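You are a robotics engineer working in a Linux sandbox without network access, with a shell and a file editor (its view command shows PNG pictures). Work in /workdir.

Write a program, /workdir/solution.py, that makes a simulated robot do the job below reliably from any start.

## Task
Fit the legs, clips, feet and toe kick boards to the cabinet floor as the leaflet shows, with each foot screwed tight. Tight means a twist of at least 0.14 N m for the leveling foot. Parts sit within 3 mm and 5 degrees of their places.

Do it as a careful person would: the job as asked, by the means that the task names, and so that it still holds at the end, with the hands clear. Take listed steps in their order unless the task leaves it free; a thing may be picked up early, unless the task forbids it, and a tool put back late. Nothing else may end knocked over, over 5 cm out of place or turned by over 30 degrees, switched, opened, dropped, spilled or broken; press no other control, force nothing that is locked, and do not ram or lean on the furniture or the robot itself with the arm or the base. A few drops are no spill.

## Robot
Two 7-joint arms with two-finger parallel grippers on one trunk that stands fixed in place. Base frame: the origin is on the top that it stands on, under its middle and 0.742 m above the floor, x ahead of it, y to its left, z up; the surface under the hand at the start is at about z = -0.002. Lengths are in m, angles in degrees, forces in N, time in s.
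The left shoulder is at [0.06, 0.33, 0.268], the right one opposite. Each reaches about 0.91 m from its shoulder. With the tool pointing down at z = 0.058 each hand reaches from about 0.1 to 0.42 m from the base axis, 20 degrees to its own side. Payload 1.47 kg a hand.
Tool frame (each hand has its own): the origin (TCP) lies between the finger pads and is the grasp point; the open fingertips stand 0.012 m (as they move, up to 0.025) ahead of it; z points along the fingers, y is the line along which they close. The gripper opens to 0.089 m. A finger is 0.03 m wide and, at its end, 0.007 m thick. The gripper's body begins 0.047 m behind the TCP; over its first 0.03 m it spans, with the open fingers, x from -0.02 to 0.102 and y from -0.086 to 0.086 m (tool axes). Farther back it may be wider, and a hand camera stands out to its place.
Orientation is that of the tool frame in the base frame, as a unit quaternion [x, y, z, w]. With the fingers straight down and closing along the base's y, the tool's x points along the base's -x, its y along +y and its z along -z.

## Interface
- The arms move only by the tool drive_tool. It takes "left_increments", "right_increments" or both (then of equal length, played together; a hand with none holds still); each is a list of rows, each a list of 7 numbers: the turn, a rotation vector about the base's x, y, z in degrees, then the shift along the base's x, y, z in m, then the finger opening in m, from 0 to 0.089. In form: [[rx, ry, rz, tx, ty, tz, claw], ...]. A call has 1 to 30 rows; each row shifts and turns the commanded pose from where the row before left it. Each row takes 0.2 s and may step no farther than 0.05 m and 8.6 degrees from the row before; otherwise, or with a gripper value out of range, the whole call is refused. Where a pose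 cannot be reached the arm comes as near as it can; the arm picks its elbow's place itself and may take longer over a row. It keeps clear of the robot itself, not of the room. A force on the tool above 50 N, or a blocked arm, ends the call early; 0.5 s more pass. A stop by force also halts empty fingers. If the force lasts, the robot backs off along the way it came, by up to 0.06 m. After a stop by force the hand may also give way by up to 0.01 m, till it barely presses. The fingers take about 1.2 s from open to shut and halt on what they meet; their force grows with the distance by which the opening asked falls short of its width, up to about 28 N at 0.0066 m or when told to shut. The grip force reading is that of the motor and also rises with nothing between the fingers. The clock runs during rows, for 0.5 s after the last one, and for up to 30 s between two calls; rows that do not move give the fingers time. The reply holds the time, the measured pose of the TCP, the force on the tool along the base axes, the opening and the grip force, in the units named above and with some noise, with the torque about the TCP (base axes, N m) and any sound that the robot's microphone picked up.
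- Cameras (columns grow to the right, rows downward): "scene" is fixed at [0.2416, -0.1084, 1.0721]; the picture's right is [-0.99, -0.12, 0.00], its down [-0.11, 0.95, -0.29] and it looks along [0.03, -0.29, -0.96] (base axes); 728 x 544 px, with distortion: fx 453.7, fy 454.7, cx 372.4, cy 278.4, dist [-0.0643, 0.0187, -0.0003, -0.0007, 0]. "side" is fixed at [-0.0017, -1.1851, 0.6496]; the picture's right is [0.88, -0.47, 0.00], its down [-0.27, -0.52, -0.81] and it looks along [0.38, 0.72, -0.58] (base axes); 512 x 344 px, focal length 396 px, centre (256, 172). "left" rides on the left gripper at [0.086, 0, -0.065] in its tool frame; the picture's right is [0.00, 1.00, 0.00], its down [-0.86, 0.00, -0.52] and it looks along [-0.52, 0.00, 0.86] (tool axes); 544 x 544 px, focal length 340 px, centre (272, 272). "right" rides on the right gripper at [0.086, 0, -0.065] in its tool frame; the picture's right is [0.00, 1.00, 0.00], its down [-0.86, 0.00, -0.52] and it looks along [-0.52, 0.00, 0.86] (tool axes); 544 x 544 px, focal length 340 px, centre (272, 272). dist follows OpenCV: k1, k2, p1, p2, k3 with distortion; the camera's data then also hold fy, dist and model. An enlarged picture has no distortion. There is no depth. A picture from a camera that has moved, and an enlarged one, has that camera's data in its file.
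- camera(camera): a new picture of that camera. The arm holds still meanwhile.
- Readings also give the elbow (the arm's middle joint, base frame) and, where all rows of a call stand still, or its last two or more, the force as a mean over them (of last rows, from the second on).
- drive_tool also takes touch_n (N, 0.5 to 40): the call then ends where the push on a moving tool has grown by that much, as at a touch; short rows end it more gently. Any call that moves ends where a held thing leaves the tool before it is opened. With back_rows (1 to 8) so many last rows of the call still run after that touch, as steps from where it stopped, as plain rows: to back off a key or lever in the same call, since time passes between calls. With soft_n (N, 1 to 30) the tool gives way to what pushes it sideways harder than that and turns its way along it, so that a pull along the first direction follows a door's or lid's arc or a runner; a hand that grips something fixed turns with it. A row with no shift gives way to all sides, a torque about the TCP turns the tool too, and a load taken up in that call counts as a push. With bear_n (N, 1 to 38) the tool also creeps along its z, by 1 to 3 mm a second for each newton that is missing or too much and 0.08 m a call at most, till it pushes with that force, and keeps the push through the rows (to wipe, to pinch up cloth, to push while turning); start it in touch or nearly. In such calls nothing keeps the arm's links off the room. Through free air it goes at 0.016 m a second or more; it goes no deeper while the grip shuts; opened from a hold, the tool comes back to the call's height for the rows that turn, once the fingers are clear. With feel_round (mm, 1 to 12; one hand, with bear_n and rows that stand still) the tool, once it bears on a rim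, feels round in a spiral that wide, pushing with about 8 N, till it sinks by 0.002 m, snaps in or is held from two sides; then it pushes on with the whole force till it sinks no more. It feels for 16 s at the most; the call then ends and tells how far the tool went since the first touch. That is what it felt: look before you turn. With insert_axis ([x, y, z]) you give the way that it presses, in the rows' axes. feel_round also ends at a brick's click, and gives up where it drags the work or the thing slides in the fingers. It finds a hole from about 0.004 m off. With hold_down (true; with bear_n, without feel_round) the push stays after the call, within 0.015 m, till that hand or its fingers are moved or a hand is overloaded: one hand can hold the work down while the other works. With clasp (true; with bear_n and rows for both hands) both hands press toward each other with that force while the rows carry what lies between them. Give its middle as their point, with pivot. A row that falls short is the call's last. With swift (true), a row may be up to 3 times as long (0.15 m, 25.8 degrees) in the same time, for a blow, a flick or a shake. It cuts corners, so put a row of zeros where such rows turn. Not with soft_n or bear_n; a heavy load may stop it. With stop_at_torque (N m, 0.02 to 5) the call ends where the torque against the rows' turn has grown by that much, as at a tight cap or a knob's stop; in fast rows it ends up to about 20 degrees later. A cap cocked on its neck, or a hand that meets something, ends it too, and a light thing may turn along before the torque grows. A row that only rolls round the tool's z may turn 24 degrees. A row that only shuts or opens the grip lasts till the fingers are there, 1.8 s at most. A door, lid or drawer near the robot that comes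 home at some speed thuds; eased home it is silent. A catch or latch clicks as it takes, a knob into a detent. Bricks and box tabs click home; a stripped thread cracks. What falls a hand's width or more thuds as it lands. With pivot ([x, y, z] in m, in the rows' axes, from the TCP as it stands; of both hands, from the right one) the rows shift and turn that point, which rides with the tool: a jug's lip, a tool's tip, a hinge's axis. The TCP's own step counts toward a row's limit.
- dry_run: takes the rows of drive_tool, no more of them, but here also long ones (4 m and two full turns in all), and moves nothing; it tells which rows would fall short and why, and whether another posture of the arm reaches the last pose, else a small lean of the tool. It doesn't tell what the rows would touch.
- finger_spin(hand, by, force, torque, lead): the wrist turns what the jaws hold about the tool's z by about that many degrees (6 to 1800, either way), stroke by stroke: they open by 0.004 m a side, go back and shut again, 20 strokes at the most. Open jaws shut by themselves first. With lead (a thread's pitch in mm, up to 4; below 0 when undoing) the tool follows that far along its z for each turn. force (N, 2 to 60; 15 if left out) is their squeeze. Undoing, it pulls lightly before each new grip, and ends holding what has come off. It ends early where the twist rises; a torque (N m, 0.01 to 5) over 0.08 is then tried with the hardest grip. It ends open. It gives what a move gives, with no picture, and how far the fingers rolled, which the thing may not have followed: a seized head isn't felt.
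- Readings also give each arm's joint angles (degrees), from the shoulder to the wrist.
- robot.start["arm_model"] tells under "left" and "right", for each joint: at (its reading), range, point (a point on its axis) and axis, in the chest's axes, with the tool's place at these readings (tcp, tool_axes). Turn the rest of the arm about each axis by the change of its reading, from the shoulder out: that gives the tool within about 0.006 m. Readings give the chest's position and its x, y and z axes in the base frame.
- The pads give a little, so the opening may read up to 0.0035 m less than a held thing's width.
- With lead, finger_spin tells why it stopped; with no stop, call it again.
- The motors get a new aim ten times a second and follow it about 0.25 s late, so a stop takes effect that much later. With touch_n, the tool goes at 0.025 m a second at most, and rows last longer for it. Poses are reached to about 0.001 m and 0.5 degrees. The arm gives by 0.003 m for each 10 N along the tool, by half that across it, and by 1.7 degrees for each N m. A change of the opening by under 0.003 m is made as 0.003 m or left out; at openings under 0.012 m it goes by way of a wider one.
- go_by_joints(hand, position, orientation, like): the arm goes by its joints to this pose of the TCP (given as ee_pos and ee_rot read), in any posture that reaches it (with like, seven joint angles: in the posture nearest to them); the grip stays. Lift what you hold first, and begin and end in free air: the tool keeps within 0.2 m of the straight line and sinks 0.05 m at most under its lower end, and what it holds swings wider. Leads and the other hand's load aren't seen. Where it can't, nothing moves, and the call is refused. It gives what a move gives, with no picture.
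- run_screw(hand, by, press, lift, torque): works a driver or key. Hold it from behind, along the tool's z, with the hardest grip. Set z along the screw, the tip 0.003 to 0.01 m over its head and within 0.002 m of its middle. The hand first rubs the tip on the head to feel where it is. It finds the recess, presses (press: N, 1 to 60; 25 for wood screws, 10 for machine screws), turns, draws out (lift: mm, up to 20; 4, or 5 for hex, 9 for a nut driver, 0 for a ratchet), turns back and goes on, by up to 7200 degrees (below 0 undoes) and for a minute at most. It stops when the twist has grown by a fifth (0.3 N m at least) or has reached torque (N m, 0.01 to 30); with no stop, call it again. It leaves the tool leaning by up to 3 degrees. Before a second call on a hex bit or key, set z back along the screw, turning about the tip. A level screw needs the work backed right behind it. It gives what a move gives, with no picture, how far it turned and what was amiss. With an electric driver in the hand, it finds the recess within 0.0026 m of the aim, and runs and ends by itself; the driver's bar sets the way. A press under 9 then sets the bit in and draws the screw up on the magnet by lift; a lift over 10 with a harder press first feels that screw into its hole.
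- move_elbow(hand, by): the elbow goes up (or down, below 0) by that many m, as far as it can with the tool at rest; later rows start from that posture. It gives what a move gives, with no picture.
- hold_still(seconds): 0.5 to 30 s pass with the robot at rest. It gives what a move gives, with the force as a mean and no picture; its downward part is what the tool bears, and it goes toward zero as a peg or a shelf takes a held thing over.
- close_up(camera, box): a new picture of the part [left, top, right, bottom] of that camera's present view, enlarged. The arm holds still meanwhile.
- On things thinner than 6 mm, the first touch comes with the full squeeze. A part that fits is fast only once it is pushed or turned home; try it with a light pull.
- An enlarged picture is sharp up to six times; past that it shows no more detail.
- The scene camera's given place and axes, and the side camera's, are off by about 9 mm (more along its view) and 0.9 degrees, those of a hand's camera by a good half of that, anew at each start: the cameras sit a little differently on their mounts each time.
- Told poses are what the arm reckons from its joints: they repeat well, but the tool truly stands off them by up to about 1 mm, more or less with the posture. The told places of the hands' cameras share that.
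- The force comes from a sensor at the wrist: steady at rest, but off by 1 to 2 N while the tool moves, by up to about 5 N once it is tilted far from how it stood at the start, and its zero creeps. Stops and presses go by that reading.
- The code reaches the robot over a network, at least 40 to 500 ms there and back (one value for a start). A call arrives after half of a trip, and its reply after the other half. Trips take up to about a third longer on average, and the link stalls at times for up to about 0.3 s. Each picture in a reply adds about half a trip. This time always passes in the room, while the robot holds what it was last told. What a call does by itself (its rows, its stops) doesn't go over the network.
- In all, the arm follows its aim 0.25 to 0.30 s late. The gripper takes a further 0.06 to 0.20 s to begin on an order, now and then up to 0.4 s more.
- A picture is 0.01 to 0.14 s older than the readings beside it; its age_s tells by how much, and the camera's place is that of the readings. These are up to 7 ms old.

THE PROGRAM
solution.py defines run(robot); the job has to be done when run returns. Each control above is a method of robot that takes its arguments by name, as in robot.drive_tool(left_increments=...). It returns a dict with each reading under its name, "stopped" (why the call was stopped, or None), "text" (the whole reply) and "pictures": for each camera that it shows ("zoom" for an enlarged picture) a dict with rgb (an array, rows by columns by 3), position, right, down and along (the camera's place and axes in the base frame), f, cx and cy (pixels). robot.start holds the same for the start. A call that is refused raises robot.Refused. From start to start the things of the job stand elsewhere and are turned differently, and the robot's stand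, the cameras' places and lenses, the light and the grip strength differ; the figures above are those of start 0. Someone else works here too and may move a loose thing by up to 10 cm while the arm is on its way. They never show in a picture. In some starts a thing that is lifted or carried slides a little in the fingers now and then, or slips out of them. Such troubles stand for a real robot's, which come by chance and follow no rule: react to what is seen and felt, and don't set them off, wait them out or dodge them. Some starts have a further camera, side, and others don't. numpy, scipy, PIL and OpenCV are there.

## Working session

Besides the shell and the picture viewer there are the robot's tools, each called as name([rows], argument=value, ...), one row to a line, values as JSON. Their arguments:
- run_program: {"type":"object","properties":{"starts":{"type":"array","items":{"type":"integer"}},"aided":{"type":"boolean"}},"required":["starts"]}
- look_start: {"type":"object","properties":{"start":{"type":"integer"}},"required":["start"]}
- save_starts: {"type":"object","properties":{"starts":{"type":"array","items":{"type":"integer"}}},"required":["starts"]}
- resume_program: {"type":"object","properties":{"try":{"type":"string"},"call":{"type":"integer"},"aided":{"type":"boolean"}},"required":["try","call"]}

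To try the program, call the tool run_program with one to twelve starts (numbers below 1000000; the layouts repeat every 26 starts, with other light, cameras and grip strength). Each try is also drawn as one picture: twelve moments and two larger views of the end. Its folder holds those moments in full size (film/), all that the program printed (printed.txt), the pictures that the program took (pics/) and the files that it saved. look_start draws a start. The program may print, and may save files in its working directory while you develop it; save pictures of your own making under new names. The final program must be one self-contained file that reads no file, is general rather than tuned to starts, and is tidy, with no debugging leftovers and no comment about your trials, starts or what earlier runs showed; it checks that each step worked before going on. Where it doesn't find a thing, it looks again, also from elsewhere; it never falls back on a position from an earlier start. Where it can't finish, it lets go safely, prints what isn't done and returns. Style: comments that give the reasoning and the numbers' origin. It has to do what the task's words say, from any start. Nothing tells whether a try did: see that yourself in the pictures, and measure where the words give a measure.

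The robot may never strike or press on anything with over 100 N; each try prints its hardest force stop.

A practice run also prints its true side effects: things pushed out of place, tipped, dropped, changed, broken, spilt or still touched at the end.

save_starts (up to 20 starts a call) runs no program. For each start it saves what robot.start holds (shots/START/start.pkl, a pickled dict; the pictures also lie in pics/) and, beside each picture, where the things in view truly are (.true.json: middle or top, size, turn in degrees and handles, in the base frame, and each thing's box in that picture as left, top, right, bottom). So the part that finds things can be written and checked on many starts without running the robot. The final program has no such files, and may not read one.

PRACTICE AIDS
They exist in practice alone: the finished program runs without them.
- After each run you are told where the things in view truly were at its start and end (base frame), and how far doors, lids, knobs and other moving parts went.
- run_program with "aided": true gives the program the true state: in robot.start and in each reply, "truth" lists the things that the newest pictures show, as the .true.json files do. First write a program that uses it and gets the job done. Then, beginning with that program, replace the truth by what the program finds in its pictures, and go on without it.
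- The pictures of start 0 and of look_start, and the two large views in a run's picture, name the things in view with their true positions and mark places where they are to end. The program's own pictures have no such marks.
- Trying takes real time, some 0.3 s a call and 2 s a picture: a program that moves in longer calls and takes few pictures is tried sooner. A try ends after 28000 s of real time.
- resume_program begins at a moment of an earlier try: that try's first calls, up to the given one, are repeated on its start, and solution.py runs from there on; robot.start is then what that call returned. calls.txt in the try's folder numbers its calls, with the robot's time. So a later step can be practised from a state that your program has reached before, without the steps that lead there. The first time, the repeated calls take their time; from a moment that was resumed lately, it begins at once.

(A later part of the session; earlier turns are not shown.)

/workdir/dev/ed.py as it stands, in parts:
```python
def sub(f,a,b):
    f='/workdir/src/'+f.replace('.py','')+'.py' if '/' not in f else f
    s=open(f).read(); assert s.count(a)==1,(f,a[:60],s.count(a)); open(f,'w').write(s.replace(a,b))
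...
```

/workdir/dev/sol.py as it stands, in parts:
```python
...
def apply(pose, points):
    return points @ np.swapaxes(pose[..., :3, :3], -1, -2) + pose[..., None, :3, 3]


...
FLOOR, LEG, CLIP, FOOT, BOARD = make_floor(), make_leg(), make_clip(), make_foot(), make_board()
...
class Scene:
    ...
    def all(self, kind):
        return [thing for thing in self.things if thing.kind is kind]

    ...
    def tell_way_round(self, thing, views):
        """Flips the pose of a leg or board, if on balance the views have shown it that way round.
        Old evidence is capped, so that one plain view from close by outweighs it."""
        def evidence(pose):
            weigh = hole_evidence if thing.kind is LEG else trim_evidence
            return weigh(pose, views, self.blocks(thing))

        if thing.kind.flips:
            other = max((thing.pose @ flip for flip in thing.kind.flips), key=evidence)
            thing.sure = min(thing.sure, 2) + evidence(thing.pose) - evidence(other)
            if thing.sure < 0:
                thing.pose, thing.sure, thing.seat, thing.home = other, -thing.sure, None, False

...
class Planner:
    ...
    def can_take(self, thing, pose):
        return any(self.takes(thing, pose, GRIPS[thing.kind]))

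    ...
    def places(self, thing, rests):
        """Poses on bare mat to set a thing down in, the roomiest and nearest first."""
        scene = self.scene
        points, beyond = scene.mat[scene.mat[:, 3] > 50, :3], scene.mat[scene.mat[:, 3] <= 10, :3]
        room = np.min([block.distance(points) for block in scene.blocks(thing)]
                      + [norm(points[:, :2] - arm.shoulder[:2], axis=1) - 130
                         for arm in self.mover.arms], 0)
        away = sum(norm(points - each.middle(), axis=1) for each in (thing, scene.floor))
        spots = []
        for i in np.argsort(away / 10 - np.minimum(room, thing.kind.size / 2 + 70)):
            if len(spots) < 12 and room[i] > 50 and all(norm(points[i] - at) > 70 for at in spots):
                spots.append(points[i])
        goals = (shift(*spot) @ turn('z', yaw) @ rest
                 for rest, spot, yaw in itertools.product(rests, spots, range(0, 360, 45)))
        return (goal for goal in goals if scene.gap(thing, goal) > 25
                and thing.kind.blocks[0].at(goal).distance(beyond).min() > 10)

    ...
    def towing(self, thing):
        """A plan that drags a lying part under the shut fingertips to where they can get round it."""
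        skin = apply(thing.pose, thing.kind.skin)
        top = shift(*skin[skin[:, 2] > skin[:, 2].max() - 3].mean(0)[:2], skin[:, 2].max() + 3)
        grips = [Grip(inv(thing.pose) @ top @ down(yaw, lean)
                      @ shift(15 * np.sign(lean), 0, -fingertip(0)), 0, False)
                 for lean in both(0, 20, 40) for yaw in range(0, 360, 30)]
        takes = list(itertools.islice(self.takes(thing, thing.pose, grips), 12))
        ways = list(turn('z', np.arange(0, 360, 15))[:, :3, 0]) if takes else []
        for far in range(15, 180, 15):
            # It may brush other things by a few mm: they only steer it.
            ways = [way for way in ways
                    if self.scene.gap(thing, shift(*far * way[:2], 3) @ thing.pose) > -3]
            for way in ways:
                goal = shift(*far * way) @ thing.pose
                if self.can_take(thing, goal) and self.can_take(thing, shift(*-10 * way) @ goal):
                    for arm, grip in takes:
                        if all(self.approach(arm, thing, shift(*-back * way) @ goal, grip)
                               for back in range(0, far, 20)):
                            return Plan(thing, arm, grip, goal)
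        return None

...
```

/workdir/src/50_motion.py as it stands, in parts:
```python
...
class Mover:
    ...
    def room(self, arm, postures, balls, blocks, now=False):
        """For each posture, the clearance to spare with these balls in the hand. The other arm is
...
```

```bash
cd /workdir && cat src/80_fitting* src/90_job*
```

```text
# ---------------------------------------------------------------- handling and fitting

GIVE = 0.45  # The arm and the pads yield by this many mm for each newton along the tool.
# How far past the mouth a light push has to bring a part; one that sits on the rim stays at 0.
CAUGHT = {LEG: 4.0, CLIP: 1.8, FOOT: 2.5, BOARD: 1.8}
THREAD, PITCH = 12.0, 3.0  # A foot goes down its thread by this much in all, and in one turn.
TIGHT = 0.22  # N m: half as much again as the task asks, and less than turns the whole work.


class Fitter:
    """Takes parts, sets them down and fits them."""

    def __init__(self, scene, mover, watcher, planner):
        self.scene, self.mover, self.watcher, self.planner = scene, mover, watcher, planner

    def come_above(self, arm, thing, pose, grip):
        approach = self.planner.approach(arm, thing, pose, grip)
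        if not approach:
            raise Setback(f'the hand has no room at the {thing.kind.name}')
        self.mover.travel(arm, approach.high)
        return approach

    def lower(self, arm, *tools):
        """Moves through air that ought to be free, slowly enough to stop at a touch."""
        if self.mover.drive(arm, *tools, pace=5, touch_n=5):
            raise Setback('the hand met something on its way down')
        if apart(arm.tool, tools[-1]) > 3.5:
            raise Setback('the arm fell short of its aim')

    def close_on(self, arm, thing, grip):
        self.mover.fingers(arm, 0)
        if not -4.5 < arm.width - grip.width < 2:  # The pads give by up to 3.5 mm.
            raise Setback(f'the fingers shut to {arm.width:.0f} mm on a {thing.kind.name}')

    def check_place(self, thing, views):
        """Updates a thing's pose. One that was missed before, and then found in place by a look
        from all round, just shows badly from here."""
        planned = thing.pose
        seen = (self.scene.confirm(thing, views) and  # It may have been moved between the views.
                match(thing.kind, thing.pose, views[-1:], self.scene.blocks(thing)) > CONVINCING / 3)
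        hidden = thing.kind is not FLOOR and not self.scene.sightings(thing, views)
        step = step_to(planned, thing.pose)
        if not (seen or hidden or thing.missed) or norm(step[:3]) > 8 or norm(step[3:]) > 30:
            thing.missed = not seen
            raise Setback(f'a {thing.kind.name} is not where it was')

    def take_hold(self, arm, thing, grip):
        """Looks at a thing from high above and from close by, and grips it where it is now."""
        thing.tries.append((arm, id(grip)))
        if abs(arm.opening - grip.opening()) > 3:
            self.mover.fingers(arm, grip.opening())
        approach = self.come_above(arm, thing, thing.pose, grip)
        spin = inv(thing.pose) @ approach.pose
        views = []
        for close in False, True:
            views.append(self.watcher.picture(arm))
            if thing.seat is not None:
                self.check_place(self.scene.floor, views)
            self.check_place(thing, views)
            tool = thing.pose @ spin @ grip.tool
            tips = apply(tool, hand_balls(arm.opening)[:, :3])[:, 2].min()
            over = shift(z=apply(thing.pose, thing.kind.skin)[:, 2].max() - tips + 14) @ tool
            self.lower(arm, over, *[tool] * close)
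        self.close_on(arm, thing, grip)
        arm.grip = grip
        return approach._replace(pose=thing.pose @ spin)

    def pick(self, arm, thing, grip):
        approach = self.take_hold(arm, thing, grip)
        arm.held, thing.missed = thing, False
        self.mover.rise(arm, approach.rise, pace=18)

    def let_go(self, arm):
        """Takes the load off the arm, so that it doesn't spring forward, and opens the fingers."""
        if arm.force[2] > 4:
            self.mover.rise(arm, GIVE * (arm.force[2] - 2), pace=4)
        arm.held = None
        self.mover.fingers(arm, min(arm.width + GAPE, WIDEST))

    def check_hold(self, arm, view):
        """Measures how the held thing lies between the pads; returns how far it has slid."""
        kind, before = arm.held.kind, arm.held.pose
        pads = arm.tool @ shift(z=fingertip(arm.width) - 10)

        def slid(pose):
            return norm(apply(pose, kind.skin) - apply(before, kind.skin), axis=1).max()

        def fitted(start):
            pose = fit(kind, start, [view], (), (3, 0.3, 3, 0.01, 5, 0.01), (8, 6, 4, 2, 1, 1), pads)
            # By chance alone, a fit matches some 4% better for each mm that it moves, up to 60%.
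            return edge_match(kind, pose, [view], ()) / min(1.05 + 0.04 * slid(pose), 1.65), pose

        kept = fit(kind, before, [view], (), (0.2, 0.2, 0.05, 0.01, 0.01, 0.01), (2, 1, 1), pads)
        options = [fitted(shift(z=-sunk) @ pads @ turn('y', swung) @ inv(pads) @ before)
                   for sunk in (0, 12, 24, 36) for swung in both(0, 15, 30)]
        _, pose = max((edge_match(kind, kept, [view], ()), kept), *options, key=first)
        if edge_match(kind, pose, [view], ()) < CONVINCING:
            raise Setback(f'it is not clear how the {kind.name} lies in the fingers')
        arm.held.pose, arm.grip = pose, arm.grip._replace(tool=inv(pose) @ arm.tool)
        return slid(pose)

    def carry_above(self, arm, pose):
        """Brings the held thing high over a pose. Returns the approach and the view from there."""
        for _ in range(3):
            approach = self.come_above(arm, arm.held, pose, arm.grip)
            view = self.watcher.picture(arm)
            if self.check_hold(arm, view) < 4:
                return approach, view
        raise Setback(f'a {arm.held.kind.name} keeps sliding in the fingers')

    def set_down(self, arm, goal):
        """Lowers the held thing onto the table, till it is felt to bear."""
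        thing = arm.held
        approach = self.come_above(arm, thing, HOVER @ goal, arm.grip)
        tool = approach.pose @ arm.grip.tool
        if not self.mover.drive(arm, tool, pace=5, touch_n=4):
            self.mover.drive(arm, shift(z=-4) @ inv(HOVER) @ tool, pace=1.5, touch_n=2.5)
        thing.pose = inv(HOVER) @ approach.pose
        self.let_go(arm)
        self.mover.drive(arm, shift(z=approach.rise) @ tool)

    def aim(self, arm, seat):
        """Brings the held part close over a seat. Returns the approach and the part's pose there.
        Part and cabinet floor are measured in one picture, so the errors of camera and arm cancel."""
        floor = self.scene.floor
        approach, view = self.carry_above(arm, self.planner.over(seat))
        spun = seat @ inv(self.planner.over(seat)) @ approach.pose
        self.check_place(floor, [view])
        self.lower(arm, floor.pose @ spun @ shift(z=ENTRY[arm.held.kind] + 28) @ arm.grip.tool)
        view = self.watcher.picture(arm)
        if self.check_hold(arm, view) > 8:
            raise Setback(f'a {arm.held.kind.name} slid in the fingers')
        self.check_place(floor, [view])
        return approach, floor.pose @ spun

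    def catches(self, arm, mouth, **feeling):
        """Whether a light push brings the held part past the mouth of its place."""
        rim = mouth @ arm.grip.tool
        if feeling:
            self.mover.drive(arm, arm.tool, bear_n=12, insert_axis=[0, 0, -1], **feeling)
        else:
            self.mover.drive(arm, shift(z=-12) @ rim, pace=1, touch_n=8)
        return rim[2, 3] - arm.tool[2, 3] > CAUGHT[arm.held.kind]

    def hook_on(self, arm, mouth):
        """A clip has no chamfer and only 0.6 mm of play a side, less than the arm can aim. So it is
        tilted, and its low corner is hooked over the leg's; the leg is loose and leans along.
        Returns whether that worked with any corner."""
        def tool(corner, out, up, tilt=8):
            return (mouth @ turn('z', corner) @ shift(out, 0, up) @ turn('y', tilt)
                    @ turn('z', -corner) @ arm.grip.tool)

        rooms = sorted((self.mover.room_to(arm, tool(corner, 3.5, 12)), corner)
                       for corner in (45, 135, 225, 315))
        for corner in [corner for room, corner in rooms[::-1] if room >= min(rooms[-1][0], 0)]:
            self.lower(arm, tool(corner, 3.5, 9))
            if not self.mover.drive(arm, tool(corner, 3.5, -6), pace=1, touch_n=2):
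                raise Setback('no leg was felt under a clip')
            # So tilted, it touches with its middle 0.4 mm and its corner 3.5 mm below the top.
            mouth = shift(z=arm.tool[2, 3] - tool(corner, 3.5, -0.4)[2, 3]) @ mouth
            self.mover.drive(arm, tool(corner, 3.5, 0.8), tool(corner, -2.5, 0.8),
                             tool(corner, -2.5, -1.8, tilt=0), pace=1.5, swing=2)
            if self.catches(arm, mouth):
                return True
            # A clip that has begun to bite would take the leg along; the tilt levers it off.
            self.mover.drive(arm, tool(corner, 0, 3), tool(corner, 0, 10), pace=1.5, swing=2)
        return False

    def set_in(self, arm, place):
        """Starts the held part into its place, and feels that it has caught."""
        kind = arm.held.kind
        mouth = place @ shift(z=ENTRY[kind])
        if kind is CLIP:
            caught = self.hook_on(arm, mouth)
        else:
            # A board's lower edge passes the eyes with 2 mm to spare, so it comes from outside.
            way = [shift(0, -4, 26), shift(0, -4, 8)] * (kind is BOARD) + [shift(z=5)]
            self.lower(arm, *[mouth @ step @ arm.grip.tool for step in way])
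            caught = self.catches(arm, mouth) or self.catches(arm, mouth, feel_round=4)
        if not caught:
            raise Setback(f'a {kind.name} did not go in')

    def push_home(self, arm, thing, place):
        """Pushes a gripped part down till it stops. The motors' lag adds up to 20 N to the first
        push and 7 N to the slower second one, so both stay under the robot's stop at 50 N."""
        for force, pace in (26, 3), (40, 1):
            seated = place @ arm.grip.tool
            self.mover.drive(arm, shift(z=-3 - GIVE * force) @ seated, pace=pace,
                             touch_n=float(np.clip(force - arm.force[2], 1, 40)))
            thing.home = arm.tool[2, 3] - seated[2, 3] < 2.5
            if thing.home:
                break

    def screw_home(self, arm, foot):
        """Turns a gripped foot down its thread, stroke by stroke, and tightens it."""
        mover, gripped, zero = self.mover, arm.tool, arm.torque[2]
        stroke = self.planner.stroke(arm, foot, arm.joints)
        if stroke < 20:
            raise Setback('the hand has no room to turn a foot')

        def rolled():
            return (heading(gripped) - heading(arm.tool) + 5) % 360 - 5

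        height, turned = min(self.scene.height(foot), THREAD), 0
        # A quick stroke would overrun the seat and swing the whole work round, so the last 2 mm
        # are turned slowly. Running free, the thread takes 0.04 N m.
        quick = (height - 2) / PITCH * 360
        for _ in range(int((quick + 900) / stroke) + 3):
            fast = np.clip(quick - turned, 0, stroke)
            seated = (mover.roll(arm, -fast, swing=20, bear_n=3, stop_at_torque=0.1)
                      or mover.roll(arm, fast - stroke, swing=4, bear_n=6, stop_at_torque=0.08))
            # From there the twist grows by 0.01 N m a degree. It reads true only at rest.
            for _ in np.arange(rolled(), min(rolled() + 24, stroke + 3), 1.5) if seated else ():
                mover.roll(arm, -1.5, swing=0.75, bear_n=8)
                foot.home = arm.torque[2] - zero > TIGHT
                if foot.home:
                    return
            turned += rolled()
            self.let_go(arm)
            mover.roll(arm, rolled(), swing=23)
            mover.drive(arm, shift(z=-min(turned / 360 * PITCH, height)) @ gripped)
            self.close_on(arm, foot, arm.grip)
        raise Setback('a foot turns without getting tight')

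    def leave(self, arm, thing, approach):
        """Lets go of a part in its seat, and sees from above that it stays there."""
        self.let_go(arm)
        self.mover.rise(arm, arm.frames(approach.high)[0, 6, 2, 3] - arm.tool[2, 3])
        views = [self.watcher.picture(arm)]
        self.check_place(self.scene.floor, views)
        if not self.scene.confirm(thing, views):
            raise Setback(f'a {thing.kind.name} is not seen in its place')

    def fit_part(self, plan):
        """Takes a part to its seat. A foot is left standing on its thread, to be gripped afresh."""
        thing, arm = plan.thing, plan.arm
        self.pick(arm, thing, plan.grip)
        approach, place = self.aim(arm, plan.goal)
        self.set_in(arm, place)
        thing.seat, thing.pose, thing.tries, arm.held = plan.goal, place, [], None
        if thing.kind is not FOOT:
            self.push_home(arm, thing, place)
        self.leave(arm, thing, approach)

    def finish(self, plan):
        """Grips a part that is started into its seat, and brings it home."""
        thing, arm = plan.thing, plan.arm
        approach = self.take_hold(arm, thing, plan.grip)
        if thing.kind is FOOT:
            self.screw_home(arm, thing)
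        else:
            self.push_home(arm, thing, shift(z=-self.scene.height(thing)) @ approach.pose)
        self.leave(arm, thing, approach)

    def move_aside(self, plan):
        self.pick(plan.arm, plan.thing, plan.grip)
        self.carry_above(plan.arm, HOVER @ plan.goal)
        self.set_down(plan.arm, plan.goal)

    def stand_up(self, plan):
        """Turns a lying board upright, 1.5 mm too low, so that 3 N keep its edge from sliding."""
        thing, arm = plan.thing, plan.arm
        self.take_hold(arm, thing, plan.grip)
        arc = rising(thing.pose)
        self.mover.drive(arm, *shift(z=-1.5) @ arc @ plan.grip.tool, pace=4, swing=4, touch_n=20)
        self.let_go(arm)
        self.mover.drive(arm, arm.tool @ BACK_OFF, pace=12)
        thing.pose = arc[-1]
        self.mover.lift_clear(arm)
        self.watcher.look_again(thing.middle())

    def slide(self, plan):
        """Slides a thing along the table, gripped or else under the shut fingertips."""
        thing, arm, mover = plan.thing, plan.arm, self.mover
        slide = plan.goal @ inv(thing.pose)
        approach = self.take_hold(arm, thing, plan.grip)
        gripped = arm.tool
        if plan.grip.width:
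            mover.drive(arm, slide @ gripped, pace=4, touch_n=15)  # The floor slides at about 4 N.
            self.let_go(arm)
        else:
            mover.rise(arm, -14, pace=1, touch_n=2)
            mover.drive(arm, slide @ arm.tool, pace=4, bear_n=5)
        self.scene.move(thing, shift(*step_to(gripped, arm.tool)[:2]) @ thing.pose)
        mover.rise(arm, approach.rise)
# ---------------------------------------------------------------- the job

PATIENCE = 7  # After so many setbacks with no further part fitted, the job is given up.


class Job:
    """The order of the work, and what to do when a step goes wrong."""

    def __init__(self, robot):
        self.scene = Scene()
        self.mover = Mover(robot, self.scene)
        self.watcher = Watcher(self.scene, self.mover)
        self.planner = Planner(self.scene, self.mover)
        self.fitter = Fitter(self.scene, self.mover, self.watcher, self.planner)
        self.surveyed = self.made_room = False

    def advance(self, kind):
        """Does the next step for one kind of part; False if none is left."""
        scene, planner, fitter = self.scene, self.planner, self.fitter
        started = [thing for thing in scene.all(kind)
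                   if thing.seat is not None and not thing.home and len(thing.tries) < 3]
        if not started and not scene.free_seats(kind):
            return False
        loose = [thing for thing in scene.loose(kind) if len(thing.tries) < 2 * PATIENCE]
        for things, make_plan, carry_out in ((started, planner.regrip, fitter.finish),
                                             (loose, planner.direct, fitter.fit_part),
                                             (loose, planner.raising, fitter.stand_up),
                                             (loose, planner.detour, fitter.move_aside),
                                             (loose, planner.towing, fitter.slide),
                                             (loose, planner.clearing, fitter.move_aside)):
            for plan in filter(None, map(make_plan, things)):
                carry_out(plan)
                return True
        for thing in scene.loose(kind):  # They may not lie as thought, so they are sought afresh.
            scene.forget(thing)
        raise Setback(f'no {kind.name} can be found and reached')

    def work(self):
        if not self.surveyed:
            self.watcher.survey()
            self.surveyed = True
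        plan = None if self.made_room else self.planner.roomier_floor()
        if plan:
            self.fitter.slide(plan)
        self.made_room = True
        small = [thing for kind in (LEG, CLIP, FOOT) for thing in self.scene.loose(kind)]
        for plan in filter(None, map(self.planner.detour, filter(self.planner.hemmed_in, small))):
            self.fitter.move_aside(plan)
        while any(map(self.advance, SEATS)):
            pass
        self.watcher.look_again(self.scene.floor.middle())
        if any(map(self.advance, SEATS)):
            raise Setback('the last look showed that more was to be done')

    def free_hands(self):
        """Opens each hand or sets down what it carries, and lifts it clear of the work."""
        for arm in self.mover.arms:
            if not arm.held and not arm.opening:
                self.fitter.let_go(arm)
            self.mover.lift_clear(arm)
            if arm.held:
                self.fitter.set_down(arm, self.planner.resting_place(arm))

    def missing(self):
        return {kind.name: kind.count - sum(thing.home for thing in self.scene.all(kind))
                for kind in SEATS}

    def persevere(self):
        """Works, and after each setback looks again where it came, till nothing more helps."""
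        trouble, setbacks = None, []
        while len(setbacks) < 5 * PATIENCE and setbacks.count(self.missing()) < PATIENCE:
            try:
                self.free_hands()
                if self.surveyed:
                    self.watcher.look_again(trouble)
                self.work()
                return
            except Setback as setback:
                print(f'Setback: {setback}.')
                trouble = np.r_[self.mover.busy.tool[:2, 3], self.scene.table]
                setbacks.append(self.missing())

    def retire(self):
        """Leaves both hands empty and clear of the work, as far as each step allows."""
        with contextlib.suppress(Setback):
            self.free_hands()
        for arm in self.mover.arms:
            with contextlib.suppress(Setback):
                if arm.held:  # No way to a free place: it is lowered onto whatever is below.
                    self.mover.rise(arm, self.scene.table - arm.tool[2, 3], pace=3, touch_n=4)
                    self.fitter.let_go(arm)
                    self.mover.lift_clear(arm)
                self.mover.park(arm)


def run(robot):
    job = Job(robot)
    job.persevere()
    job.retire()
    undone = [f'{name} ({count} of them)' for name, count in job.missing().items() if count]
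    print(f'Not fitted: {", ".join(undone)}.' if undone else 'All parts are fitted.')
```

```bash
cd /workdir && cat src/50_motion* src/60_looking*
```

```text
# ---------------------------------------------------------------- moving

# The least clearances. The tool reaches a pose to 1 mm and things are located to about 1 mm; the
# elbow gets only to within some degrees of the posture asked; and the robot refuses to bring a
# hand any nearer to its own links.
HAND_ROOM, ARM_ROOM, SELF_ROOM = 2.5, 15.0, 12.0
TRAVEL_ROOM = 22.0  # Extra on long moves, which cut corners.
# The arms' columns as the robot reckons them, sized from where dry_run refuses to go.
COLUMNS = [cylinder(*size, 60, y) for y in (-330, 330)
           for size in ((116, 0, 300), (143, 34, 100), (126, 100, 160))]


def elbow_up(postures):
    """Postures with the elbow low, at the side or behind, are hard to get into and out of."""
    return (np.abs(postures[:, 2]) < 70) & (postures[:, 1] > -80)


class Mover:
    """Moves the arms clear of the things in the scene; the robot itself doesn't."""

    def __init__(self, robot, scene):
        self.robot, self.scene = robot, scene
        self.arms = [Arm('right', -1), Arm('left', 1)]
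        self.busy = self.arms[0]  # The one that moved last.
        self.random = np.random.default_rng(0)
        for arm in self.arms:
            arm.read(robot.start)

    def other(self, arm):
        return self.arms[arm is self.arms[0]]

    def call(self, control, **arguments):
        try:
            reply = getattr(self.robot, control)(**arguments)
        except self.robot.Refused as refusal:
            raise Refusal(f'{control} was refused: {refusal}') from None
        for arm in self.arms if 'left_ee_pos' in reply else ():
            arm.read(reply)
        for arm in self.arms:
            if arm.held and (arm.width < arm.grip.width / 2
                             or 'left the tool' in (reply.get('stopped') or '')):
                lost, arm.held = arm.held, None
                self.scene.things.remove(lost)
                raise Setback(f'a {lost.kind.name} slipped out of the fingers')
            if arm.held:
                arm.held.pose = arm.tool @ inv(arm.grip.tool)
        return reply

    def drive(self, arm, *ends, pace=25.0, swing=8.0, **guards):
        """Straight tool moves through these poses, `pace` mm or `swing` degrees a row at most.
        Returns whether one of the guards (options of drive_tool) ended them."""
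        rows = []
        for start, end in zip((arm.tool, *ends), ends):
            step = step_to(start, end)
            count = int(max(norm(step[:3]) / pace, norm(step[3:]) / swing) - 1e-6) + 1
            rows += [np.r_[step[3:] / count, step[:3] / count / 1000, arm.opening / 1000]] * count
        for i in range(0, len(rows), 30):
            increments = {f'{arm.name}_increments': np.round(rows[i:i + 30], 6).tolist()}
            stopped = self.call('drive_tool', **increments, **guards)['stopped']
            if stopped and not guards:
                raise Setback(stopped)
            if stopped:
                return True
        return False

    def rise(self, arm, height, **options):
        return self.drive(arm, shift(z=height) @ arm.tool, **options)

    def lift_clear(self, arm):
        """Goes straight up till the hand and its load are above all things on the table."""
        height = self.scene.table + 150 - apply(arm.tool, arm.load()[:, :3])[:, 2].min()
        if self.room(arm, arm.joints, arm.load(), self.scene.unseen) < 0:
            height = max(height, 60)
        if height > 0:
            self.rise(arm, height, pace=12)

    def roll(self, arm, angle, **options):
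        """Turns the tool about the upright through it, anticlockwise from above."""
        count = int(np.ceil(abs(angle) / options['swing']))
        return self.drive(arm, *[moved(arm.tool, [0, 0, 0, 0, 0, angle * (i + 1) / count])
                                 for i in range(count)], **options)

    def fingers(self, arm, opening):
        arm.opening = opening
        self.drive(arm, arm.tool)

    def room(self, arm, postures, balls, blocks, now=False):
        """For each posture, the clearance to spare with these balls in the hand. The other arm is
        taken as it stands `now`, or else as parked."""
        frames = arm.frames(postures)
        hand = apply(frames[:, 6], balls[:, :3]), balls[:, 3]
        other = self.other(arm)
        there = other.frames(other.joints if now else other.parked)
        other_balls = hand_balls(WIDEST)[::3]
        other_hand = apply(there[:, 6], other_balls[:, :3]), other_balls[:, 3]
        links = arm.shells(frames, range(1, 6))
        wrist, shoulder = arm.shells(frames, (4, 5)), arm.shells(frames, (0, 1))
        own = np.min([clearance(*hand, COLUMNS),
                      ball_gap(*hand, *arm.shells(frames, range(1, 5))),
                      ball_gap(*wrist, *shoulder) - SELF_ROOM,
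                      ball_gap(*hand, *other.shells(there)) - FAR / 2,
                      ball_gap(*links, *other.shells(there)) - FAR,
                      ball_gap(*links, *other_hand) - FAR], 0)
        return np.min([own - SELF_ROOM, clearance(*links, blocks) - ARM_ROOM,
                       clearance(*hand, blocks) - HAND_ROOM], 0)

    def room_to(self, arm, tool):
        """The clearance to spare at the end of a straight move from where the arm is."""
        path = arm.follow(arm.joints, tool)
        if path is None:
            return -FAR
        return self.room(arm, path[-1], hand_balls(arm.width), self.scene.obstacles(arm.held))[0]

    def gets_through(self, arm, posture, tools, balls, blocks):
        """Through how many of these poses straight moves get the tool, from this posture."""
        postures = [posture]
        for tool in tools:
            path = arm.follow(postures[-1], tool)
            if path is None:
                break
            postures.append(path[-1])
        room = self.room(arm, postures, balls, blocks)
        return int(np.argmin(np.r_[room[1:] >= min(room[0], 0), False]))

    def reach(self, arm, poses, balls, blocks):
        """A joint path for a straight move from the first pose to the last, and the clearance that
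        it has to spare; or None. It is worked out backward, since the end is the tight part."""
        postures = arm.postures(poses[-1])
        postures = postures[elbow_up(postures)]
        # With joints 3 and 5 near zero the elbow is highest and the wrist far from its stops.
        strain = (np.abs(postures) @ [0.05, 0, 0.3, 0, 0.1, 0, 0]
                  + np.maximum(np.abs(postures[:, [3, 6]]) - [172, 150], 0) @ [3, 1])
        for batch in np.array_split(np.argsort(strain), len(strain) // 50 + 1):
            room = self.room(arm, postures[batch], balls, blocks) if len(batch) else batch
            order = np.argsort(strain[batch] - 2 * np.minimum(room, TRAVEL_ROOM))
            for posture in postures[batch[order[room[order] >= 0]]][:20:4]:
                path = arm.follow(posture, poses[0])
                spare = -1 if path is None else self.room(arm, path, balls, blocks).min()
                if (spare >= 0 and elbow_up(path).all()
                        and all(np.abs(path[-1] - each).max() > 15 for each in arm.refused)):
                    return path[::-1], spare
        return None

    def waypoints(self, arm, goal):
        """Random postures through which the way to `goal` may lead, all with the tool downward:
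        some with the hand just above the straight line, and many with it higher up."""
        nodes = arm.joints + self.random.choice([0, 0.5, 1], (240, 1)) * (goal - arm.joints)
        nodes += (self.random.normal([0, -15, 0, -25, 0, 35, 0], [20, 20, 10, 25, 20, 25, 40],
                                     nodes.shape) * self.random.uniform(0.2, 1.2, (240, 1)))
        nodes = list(np.clip(nodes, LOWEST + 10, HIGHEST - 10))
        between = np.linspace(arm.joints, goal, 120)
        tools = arm.frames(between)[:, 6]
        tools[:, :3, 3] = self.random.normal(np.linspace(*tools[[0, -1], :3, 3], 120) + [0, 0, 40],
                                             [70, 70, 25])
        for near, tool in zip(between, tools) if arm.held else ():
            postures = arm.postures(tool)
            nodes += list(postures[np.argsort(norm(postures - near, axis=1))[:1]])
        return np.array(nodes)[arm.frames(nodes)[:, 6, 2, 2] < -0.5]

    def route(self, arm, goal, straight):
        """The postures to pass on the way to `goal`: none if it may go `straight` and can, else the
        shortest clear chain of waypoints."""
        start, balls = arm.joints, arm.load()
        tools = arm.frames([start, goal])[:, 6]
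        lowest = apply(tools, balls[:, :3])[..., 2].min()
        blocks = self.scene.skyline(arm.held, top=lowest - TRAVEL_ROOM)
        room = functools.partial(self.room, arm, balls=balls, blocks=blocks, now=True)
        ends = room([start, goal])

        def clear(a, b):
            way = np.linspace(a, b, int(np.abs(b - a).max() / 3) + 2)
            # A tight end is left gradually: a quarter mm more for each degree away from it.
            needed = [spare - 3 + np.abs(way - end).max(1) / 4
                      for end, spare in zip((start, goal), ends)]
            return (room(way) >= np.minimum(np.min(needed, 0), TRAVEL_ROOM)).all()

        if straight and clear(start, goal):
            return [goal]
        nodes = self.waypoints(arm, goal)
        nodes = np.vstack([start, goal, nodes[room(nodes) > min(TRAVEL_ROOM, ends.min() + 10)]])
        # A stop on the way takes as long as 40 degrees of travel. A part is carried low, so that
        # it doesn't bounce far if it slips: each mm of extra height counts as a degree.
        costs = np.abs(nodes[:, None] - nodes).max(2) + 40
        if arm.held:
            costs += np.maximum(arm.frames(nodes)[:, 6, 2, 3] - tools[:, 2, 3].max(), 0)
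        costs[0, 1] = costs[1, 0] = np.inf
        checked = set()
        while len(checked) < 400:
            before = dijkstra(costs, indices=1, return_predecessors=True)[1]
            chain = [0]
            while chain[-1] > 1 or len(chain) == 1:
                chain.append(before[chain[-1]])
            if chain[-1] < 0:
                break
            for a, b in zip(chain, chain[1:]):
                if (a, b) not in checked:
                    checked.add((a, b))
                    if not clear(nodes[a], nodes[b]):
                        costs[a, b] = costs[b, a] = np.inf
                        break
            else:
                return list(nodes[chain[1:]])
        return None

    def swing_through(self, arm, stops):
        """Goes by the joints through these postures; False if the robot refuses one."""
        while stops:
            tools = arm.frames(np.linspace(arm.joints, stops[0], 9))[:, 6]
            way = tools[:, :3, 3]
            # go_by_joints takes another way if the tool strays 200 mm or sags 50 mm on this one,
            # and it carries nothing while a joint turns by much more than half a turn.
            strays = norm(np.cross(way - way[0], unit(way[-1] - way[0])), axis=1).max()
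            if (strays > 150 or way[:, 2].min() < way[[0, -1], 2].min() - 35
                    or np.abs(stops[0] - arm.joints).max() > 180):
                stops.insert(0, (arm.joints + stops[0]) / 2)
                continue
            try:
                reply = self.call(
                    'go_by_joints', hand=arm.name, position=(way[-1] / 1000).tolist(),
                    orientation=Rotation.from_matrix(tools[-1, :3, :3]).as_quat().tolist(),
                    like=(stops.pop(0) * arm.signs).tolist())
            except Refusal:
                return False
            if reply['stopped']:
                raise Setback(reply['stopped'])
        return True

    def travel(self, arm, goal):
        """Brings an arm to a posture, with whatever its hand holds. The arms take turns."""
        if goal is not arm.parked:
            self.park(self.other(arm))
        self.busy = arm
        for attempt in range(6):
            stops = self.route(arm, goal, straight=not attempt)
            if stops and self.swing_through(arm, stops):
                self.call('hold_still', seconds=0.5)  # The arm is not quite at rest yet.
                return
        arm.refused.append(goal)
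        raise Refusal(f'the {arm.name} arm has no clear way')

    def park(self, arm):
        if apart(arm.tool, arm.frames(arm.parked)[0, 6]) > 20:
            self.travel(arm, arm.parked)
# ---------------------------------------------------------------- looking

# Places for the hand cameras (x, y, z) with the tool's yaw and lean. Between them they show all
# that the arms can reach from at least three sides, also behind boards and beside the arms' feet.
STATIONS = {
    'right': [(110, -660, 430, -90, 20), (330, -770, 450, -130, 20), (320, -610, 420, 170, 20),
              (540, -640, 520, -100, 20), (520, -380, 520, -20, 20), (320, -460, 420, 0, 15),
              (320, -290, 420, 70, 20), (320, -120, 420, 150, 20), (170, -90, 430, 90, 15)],
    'left': [(300, 450, 450, 20, 20), (500, 270, 520, 90, 20), (330, 200, 420, 0, 15),
             (170, 90, 430, -90, 15), (320, 40, 420, -170, 20), (480, -40, 520, -90, 20),
             (290, -200, 430, -10, 20)]}
# Further ones for work that lies far out to a side, given for the left.
OUTPOSTS = [(330, 900, 430, 30, 20), (190, 1030, 420, 90, 15), (60, 900, 420, 160, 20)]


class Watcher:
    """Keeps the scene up to date. Only the hand cameras are used: they show finer detail than the
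    fixed ones, and their errors can be measured by turning them."""

    def __init__(self, scene, mover):
        self.mover, self.scene = mover, scene
        self.cameras = {arm: Camera(mover.robot.start['pictures'][arm.name], arm.tool)
                        for arm in mover.arms}

    def picture(self, arm):
        picture = self.mover.call('camera', camera=arm.name)['pictures'][arm.name]
        return View(picture, self.cameras[arm],
                    np.vstack([each.balls() for each in self.mover.arms]))

    def visit(self, arm, tools):
        """The views with the tool at those of these poses that it can get to."""
        views = []
        for tool in tools:
            found = self.mover.reach(arm, [tool], arm.load(), self.scene.skyline(arm.held))
            if found:
                with contextlib.suppress(Refusal):
                    self.mover.travel(arm, found[0][0])
                    views.append(self.picture(arm))
        return views

    def call_at(self, arm, stations):
        back = shift(*-self.cameras[arm].mount[:3, 3])
        return self.visit(arm, [shift(x, y, z) @ down(yaw, lean) @ back
                                for x, y, z, yaw, lean in stations])

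    def sweep(self):
        """Views of the table in front of the robot."""
        return [view for arm in self.mover.arms[::-1]
                for view in self.call_at(arm, STATIONS[arm.name])]

    def outskirts(self):
        """Views of the work mat's end, if it lies beyond what a sweep shows well."""
        y = self.scene.floor.pose[1, 3]
        arm = self.mover.arms[int(y > 0)]
        return self.call_at(arm, [np.multiply(outpost, [1, arm.side, 1, arm.side, 1])
                                  for outpost in OUTPOSTS if outpost[1] < abs(y) + SPREAD - 100])

    def map_mat(self, views):
        """Points on the table, each with how far the work mat reaches all round it. What shows in
        another colour, and isn't a part, may be tape or someone else's."""
        (_, right), (far, left) = self.scene.area()
        grid = np.dstack(np.mgrid[40:far:10, right:left:10, 0:1]) + [0, 0, self.scene.table]
        points = grid.reshape(-1, 3)
        parts = [block for kind in SEATS for part in self.scene.all(kind) for block in part.blocks()]
        mat = bare(points, views) | (clearance(points[:, None], np.zeros(1), parts) < 20)
        depth = distance_transform_edt(np.pad(mat.reshape(grid.shape[:2]), 1), 10)[1:-1, 1:-1]
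        return np.c_[points, depth.ravel()]

    def gaps_in_row(self, views):
        """Leaflets are propped up in a row behind the work, from the table's right end on. Wherever
        in that row neither a leaflet nor the bare mat was seen, there may be one more."""
        row = sorted(leaflet.pose[1::-1, 3].tolist() for leaflet in self.scene.all(LEAFLET))
        right = self.scene.mat[self.scene.mat[:, 3] > 10, 1].min()
        for y in np.arange(right + 120, IN_REACH[1][1], 60):
            x = np.interp(y, *np.transpose(row)) if row else IN_REACH[1][0]
            strip = np.linspace((x - 80, y, 0), (x + 80, y, 0), 9)
            if all(abs(y - at) > 250 for at, _ in row) and bare(strip, views).mean() < 0.3:
                yield box(240, 90, 0, 275, x, y)

    def facing(self, arm, point, distance, yaw, lean):
        """The tool's pose that brings a point above the picture's middle, clear of the fingers."""
        ahead = apply(self.cameras[arm].mount, distance * np.array([0, -0.25, 1]))[0]
        return shift(*point) @ down(yaw, lean) @ shift(*-ahead)

    def around(self, arm, point, distance, count):
        """Views of a point from up to `count` sides that differ as much as they can."""
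        options = []
        for lean, yaw in itertools.product((0, -20), range(0, 360, 30)):
            tool = self.facing(arm, point, distance, yaw, lean)
            found = self.mover.reach(arm, [tool], arm.load(), self.scene.skyline(arm.held))
            if found and found[1] > TRAVEL_ROOM / 2:
                options.append((found[0][0, 6], tool))
        chosen = options[:1]
        while len(chosen) < min(count, len(options)):
            chosen.append(max(options, key=lambda option: min(
                norm(step_to(option[1], tool)[3:]) for _, tool in chosen)))
        chosen.sort(key=first, reverse=bool(arm.joints[6] > 0))
        return self.visit(arm, [tool for _, tool in chosen])

    def look_round(self, point):
        """Brings the scene up to date near a point. Returns the views."""
        views = []
        for arm in sorted(self.mover.arms, key=lambda arm: norm(arm.tool[:3, 3] - point)):
            if len(views) < 3:
                views += self.around(arm, point, 400, 4)
        if views:
            self.scene.refresh(views, square(point, 260))
        return views

    def follow_hints(self):
        """Has a closer look at what may be a missing part."""
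        for kind, hints in list(self.scene.hints.items()):
            for hint in hints[:2]:
                if kind in SEATS and self.scene.lacks(kind):
                    self.look_round(hint)

    def look_again(self, point):
        """Looks round a point and then, if a part is still missing, at the whole table."""
        views = self.look_round(point)
        if any(map(self.scene.lacks, SEATS)):
            self.scene.refresh(views + self.outskirts() + self.sweep(), self.scene.area())
            self.follow_hints()
        for leg in self.scene.loose(LEG):
            # The hole of a leg that has fallen shows only from beyond its end.
            yaw = np.degrees(np.arctan2(leg.pose[1, 2], leg.pose[0, 2]))
            for side, arm in itertools.product((0, 180, 40, 140, 220, 320), self.mover.arms):
                if leg.sure < 1 and leg.pose[2, 2] < 0.9:
                    tool = self.facing(arm, leg.middle(), 280, yaw + side, -22)
                    self.scene.tell_way_round(leg, self.visit(arm, [tool]))

    def feel_table(self):
        """The table's height, from a touch on a bare place of the 18 mm cabinet floor."""
        places = (0, 0), (0, 80), (0, -80), (100, 0), (-100, 0)
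        for place, arm, yaw in itertools.product(places, self.mover.arms, range(0, 360, 30)):
            tool = self.scene.floor.pose @ shift(*place, 18 + fingertip(0)) @ down(yaw)
            found = self.mover.reach(arm, [shift(z=140) @ tool, shift(z=18) @ tool], hand_balls(0),
                                     self.scene.obstacles())
            if found and found[1] > TRAVEL_ROOM / 2:
                self.mover.travel(arm, found[0][0])
                arm.opening = 0
                self.mover.drive(arm, shift(z=18) @ tool, pace=15)
                if not self.mover.rise(arm, -36, pace=2, touch_n=3):
                    raise Setback('the cabinet floor was not felt where it was seen')
                height = arm.tool[2, 3] - fingertip(0) - 18
                self.mover.rise(arm, 140)
                self.mover.fingers(arm, WIDEST)
                return height
        raise Setback('the cabinet floor is out of reach')

    def calibrate(self, views):
        """Fits the cabinet floor and both cameras' errors at once: no other errors make one pose
        agree with views from all sides."""
        floor = self.scene.floor
        floor.pose = fit(FLOOR, floor.pose, views, FIXTURES, (20, 20, 0.003, 0.003, 0.003, 5),
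                         (16, 12, 8, 5, 3, 2, 1, 1), cameras=list(self.cameras.values()))
        self.scene.table = floor.pose[2, 3]

    def survey(self):
        """Finds the cabinet floor, the cameras' errors, the table's height and all the things."""
        scene = self.scene
        views = self.sweep()
        rough = next(guesses(FLOOR, views, [], scene.table, IN_REACH, FLOOR.rests))
        if not rough:
            raise Setback('the cabinet floor is not to be seen')
        scene.floor = Thing(FLOOR, rough[0])
        scene.things = [scene.floor]
        self.calibrate(views)
        views += self.outskirts()
        for arm in self.mover.arms[::-1]:
            views += self.around(arm, scene.floor.middle(), 290, 4)
        # A camera that sits higher on the hand looks just like a lower table; a touch tells which.
        scene.floor.pose[2, 3] = self.feel_table()
        self.calibrate(views)
        if match(FLOOR, scene.floor.pose, views, FIXTURES) < CONVINCING:
            raise Setback('the views of the cabinet floor do not agree')
        for view in views:
            view.mark_robot()
        scene.unseen = []
        scene.search(LEAFLET, views, ((400, -1100), (800, 900)))
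        for kind in BOARD, STAND, HOLDER, LEG, CLIP, FOOT:
            scene.search(kind, views, scene.area())
        scene.mat = self.map_mat(views)
        scene.unseen = list(self.gaps_in_row(views))
        self.follow_hints()
```

```bash
cd /workdir && cat dev/t_fall.py; cat dev/h_rest.py; cat dev/h_x.py; cat dev/build.py; cat dev/ed.py; cat dev/ls.sh; cat dev/ev.sh
```

```text
import sys; sys.path.insert(0,'/workdir/dev')
from t_stuck import *
# t_fall.py run:a-b : redo the refresh with these views, then plan for loose boards
run,ns=sys.argv[1].split(':'); a,b=map(int,ns.split('-')); run=run.replace('_','_start'); S,M,P=restore(run,a)
V=[v for n,v in rv(run,range(a,b+1)).items() if a<=n<=b]; c=np.mean([v.pose()[:3,3]+v.pose()[:3,:3]@[0,-100,400] for v in V],0); S.refresh(V,square(c,260))
def _p(T): return '[%d %d %d|%d y%.2f z%.2f]'%(*T[:3,3],heading(T),T[2,1],T[2,2])
o=[]
for t in S.loose(BOARD):
  if t.pose[2,2]<.99:
    o.append(_p(t.pose))
    for step in range(5):
        for f in P.direct,P.raising,P.detour,P.towing:
            t0=time.time(); p=f(t)
            if p or time.time()-t0>3: o.append('%s %.0fs %s;'%(f.__name__,time.time()-t0,p and p.arm.name[0]+' g%d '%([i for i,q in enumerate(GRIPS[BOARD]) if q is p.grip]+[-1])[0]+_p(p.goal)))
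            if p: break
        if not p or f==P.direct: break
        t.pose=p.goal
print(run[-3:],*o)
def _restore(J,run,n):
    "state of a logged run as of its last picture up to call n"
    V=[r for r in pickle.load(open(f'/workdir/runs/{run}/views.pkl','rb')) if r['n']<=n]; S,W=J.scene,J.watcher
    KK={k.name:k for k in (FLOOR,LEG,CLIP,FOOT,BOARD,HOLDER,STAND,LEAFLET)}; A={a.name:a for a in J.mover.arms}; W.cameras={}
    i=next(i for i,r in enumerate(V) if len(r['things'])>1); last=V[-1]; ov=[]
    for r in V[:i]:
        pic=dict(r['pic'],rgb=cv2.imdecode(r['png'],1)); a=A[r['arm']]
        if a not in W.cameras:
            W.cameras[a]=Camera(pic,r['tool']); L=[l for l in open(f'/workdir/runs/{run}/log.txt') if ' table ' in l][0].split('table')[1].replace(';','').split()
            W.cameras[a].error=moved(np.eye(4),np.float64(L[1:7] if a.name=='right' else L[7:13]))
        ov.append(View(pic,W.cameras[a],r['balls']))
    S.things=[Thing(KK[k],p) for k,p,s in V[i]['things']]; S.floor=S.things[0]; S.table=last['table']; S.mat=W.map_mat(ov)
    S.things=[Thing(KK[a],p) for a,p,s in last['things']]; S.floor=S.things[0]; S.table=last['table']; S.unseen=[box(600,800,0,275,740,860)]; J.surveyed=J.made_room=True
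    for t,(a,p,s),h in zip(S.things,last['things'],last['home']):
        t.home=h
        if s: t.seat=min(SEATS[t.kind],key=lambda q:norm((S.floor.pose@q)[:2,3]-p[:2,3]))
    for a in A.values(): a.opening=a.width
def _resumed(robot,run,n):
    robot.start['pictures']=pickle.load(open('/workdir/shots/0/start.pkl','rb'))['pictures']
    J=Job(robot); _restore(J,run,n); return J
def _run(robot):
    J=_resumed(robot,'023_start26',112); S,M,W,P,F=J.scene,J.mover,J.watcher,J.planner,J.fitter; a=M.arms[0]
    def tr(name): _log('TRUTH',[(x['centre'],x['yaw'],x['tilt']) for x in _ST['truth'] if name in x['name'] and x['centre'][1]>-.1])
    def raw(a,q):
        T=a.frames(q)[0,6]
        try: M.call('go_by_joints',hand=a.name,position=(T[:3,3]/1000).tolist(),orientation=Rotation.from_matrix(T[:3,:3]).as_quat().tolist(),like=list(q*a.signs))
        except Refusal: pass
    t=max(S.all(BOARD),key=lambda t:t.pose[1,3]); t.pose=np.array([[-1.0, -0.0, -0.0, 289.93], [0.0, -0.0, -1.0, 155.38], [0.0, -1.0, 0.0, 4.53], [0.0, 0.0, 0.0, 1.0]])@turn("z",180)@shift(z=90)@turn("y",180)
    q0=np.array([65.7,30.7,-18.5,53,4.1,82.9,141.9]); q1=np.array([78.7,44.6,-2.9,70.7,-6,98.8,166.8])
    gs=[Grip(shift(x,8,38)@down(yaw,s*45)@shift(-s*15,0,-fingertip(10)),10,False) for yaw,s in ((90,-1),(-90,1)) for x in (90,-90)]
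    GRIPS[BOARD]+=gs; a,g=next(P.takes(t,t.pose,gs)); _log('G',g.tool.round(2).tolist())
    t.missed=True; F.take_hold(a,t,g); W.picture(a); M.rise(a,30,pace=3); M.call('hold_still',seconds=2); W.picture(a); tr('board')
    p=a.tool@inv(g.tool)
    for k in range(1,4): M.drive(a,*[p@turn('x',-30*k+10*j)@g.tool for j in (2,1,0)],pace=5,swing=3); W.picture(a); tr('board')
    M.call('hold_still',seconds=10); W.picture(a); tr('board')
    M.rise(a,-45,pace=2,touch_n=3); F.let_go(a); M.drive(a,a.tool@shift(z=-60)); W.picture(a); tr('board')
import glob,sys
src='\n\n'.join(open(f).read() for f in sorted(glob.glob('/workdir/src/*.py')))
open('/workdir/dev/sol.py','w').write(src)
if len(sys.argv)>1:
    for h in sys.argv[1:]:
        if h!='final': src+='\n\n'+open(f'/workdir/dev/{h}.py').read()
    open('/workdir/solution.py','w').write(src)
print(src.count('\n'),'lines')
def sub(f,a,b):
    f='/workdir/src/'+f.replace('.py','')+'.py' if '/' not in f else f
    s=open(f).read(); assert s.count(a)==1,(f,a[:60],s.count(a)); open(f,'w').write(s.replace(a,b))
def between(f,a,b,new):
    "replace from the start of a up to (not including) b; b None = end"
    f='/workdir/src/'+f.replace('.py','')+'.py' if '/' not in f else f
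    s=open(f).read(); assert s.count(a)==1,(f,a[:60],s.count(a)); i=s.index(a); j=len(s) if b is None else s.index(b,i+1)
    open(f,'w').write(s[:i]+new+s[j:])
#!/bin/bash
# ls.sh RUN : short account of each start
for d in /workdir/runs/$1_start*; do echo "--- $(basename $d) $(tail -n1 $d/log.txt)"; grep -c "== fit_part" $d/log.txt | tr '\n' ' '; grep "SETBACK\|REFUSED\|Error\| fe[0-9]\|refresh.*\[" $d/log.txt | sed 's/d1(0.0 0.0 0.0 0.0)//' | cut -c1-${W:-150} | head -${N:-8}; tail -n1 $d/printed.txt | cut -c1-150; done
#!/bin/bash
# ev.sh 035_115 [from to]: steps and setbacks only
awk -v a=${2:-0} -v b=${3:-99999} '$1>=a && $1<=b' /workdir/runs/${1/_/_start}/log.txt | grep "== [fms][iol]\|== s[et]\|SETBACK\|refresh" | grep -v "SETBACK go_by" | sed 's/  */ /g; s/\.[0-9]//g; s/!! SETBACK/!!/' | cut -d' ' -f2,4- | cut -c1-${W:-140}
```

```bash
cd /workdir && cat > /tmp/e.py <<'EOF'
from ed import *
sub('45_scene','''        """Flips the pose of a leg or board, if on balance the views have shown it that way round.
        Old evidence is capped, so that one plain view from close by outweighs it."""''','''        """Flips the pose of a leg or board, if the views have shown it that way round by more than
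        a hint. Old evidence is capped, so that one plain view from close by outweighs it."""''')
sub('45_scene','if thing.sure < 0:','if thing.sure < -0.3:')
sub('70_grips','''        spots = []
        for i in np.argsort(away / 10 - np.minimum(room, thing.kind.size / 2 + 70)):
            if len(spots) < 12 and room[i] > 50 and all(norm(points[i] - at) > 70 for at in spots):
                spots.append(points[i])
''','''        spots, most = [], 60 if thing.kind is BOARD else 12  # Few of them will do for a board.
        for i in np.argsort(away / 10 - np.minimum(room, thing.kind.size / 2 + 70)):
            if len(spots) < most and room[i] > 50 and all(norm(points[i] - at) > 70 for at in spots):
                spots.append(points[i])
''')
sub('70_grips','''        skin = apply(thing.pose, thing.kind.skin)
        top =''','''        if self.can_take(thing, thing.pose):
            return None
        skin = apply(thing.pose, thing.kind.skin)
        top =''')
EOF
PYTHONPATH=dev python3 /tmp/e.py && python3 dev/build.py && cat dev/par.sh && time dev/par.sh t_fall.py 037_105:784-796 037_111:722-734 037_116:640-652
```

```text
2199 lines
#!/bin/bash
# par.sh script args... : two at a time
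export OMP_NUM_THREADS=1 OPENBLAS_NUM_THREADS=1; s=$1; shift; printf '%s\n' "$@" | xargs -P2 -n1 python3 /workdir/dev/$s
105 [252 -40 0|8 y0.97 z0.25] detour 7s r g72 [65 -619 0|90 y1.00 z0.00]; detour 7s r g72 [230 -664 0|0 y1.00 z0.00]; detour 3s r g72 [145 -639 0|90 y1.00 z0.00]; raising 0s r g-1 [139 -639 -5|90 y0.00 z1.00]; direct 0s r g0 [0 -101 18|0 y0.00 z1.00];
111 [108 -114 5|109 y0.99 z0.12] detour 5s r g76 [185 -35 2|-90 y1.00 z0.00]; detour 4s r g72 [200 -490 2|0 y1.00 z0.00]; detour 5s r g72 [270 -570 2|180 y1.00 z0.00]; detour 5s r g72 [200 -490 2|0 y1.00 z0.00]; detour 5s r g72 [270 -570 2|180 y1.00 z0.00];
116 [445 -411 58|91 y0.79 z-0.61] detour 2s r g80 [95 -654 4|90 y1.00 z0.00]; raising 0s r g-1 [89 -654 -1|90 y0.00 z1.00]; direct 0s r g0 [0 -101 18|0 y0.00 z1.00];
real	0m48.277s
user	1m24.913s
sys	0m0.589s
```

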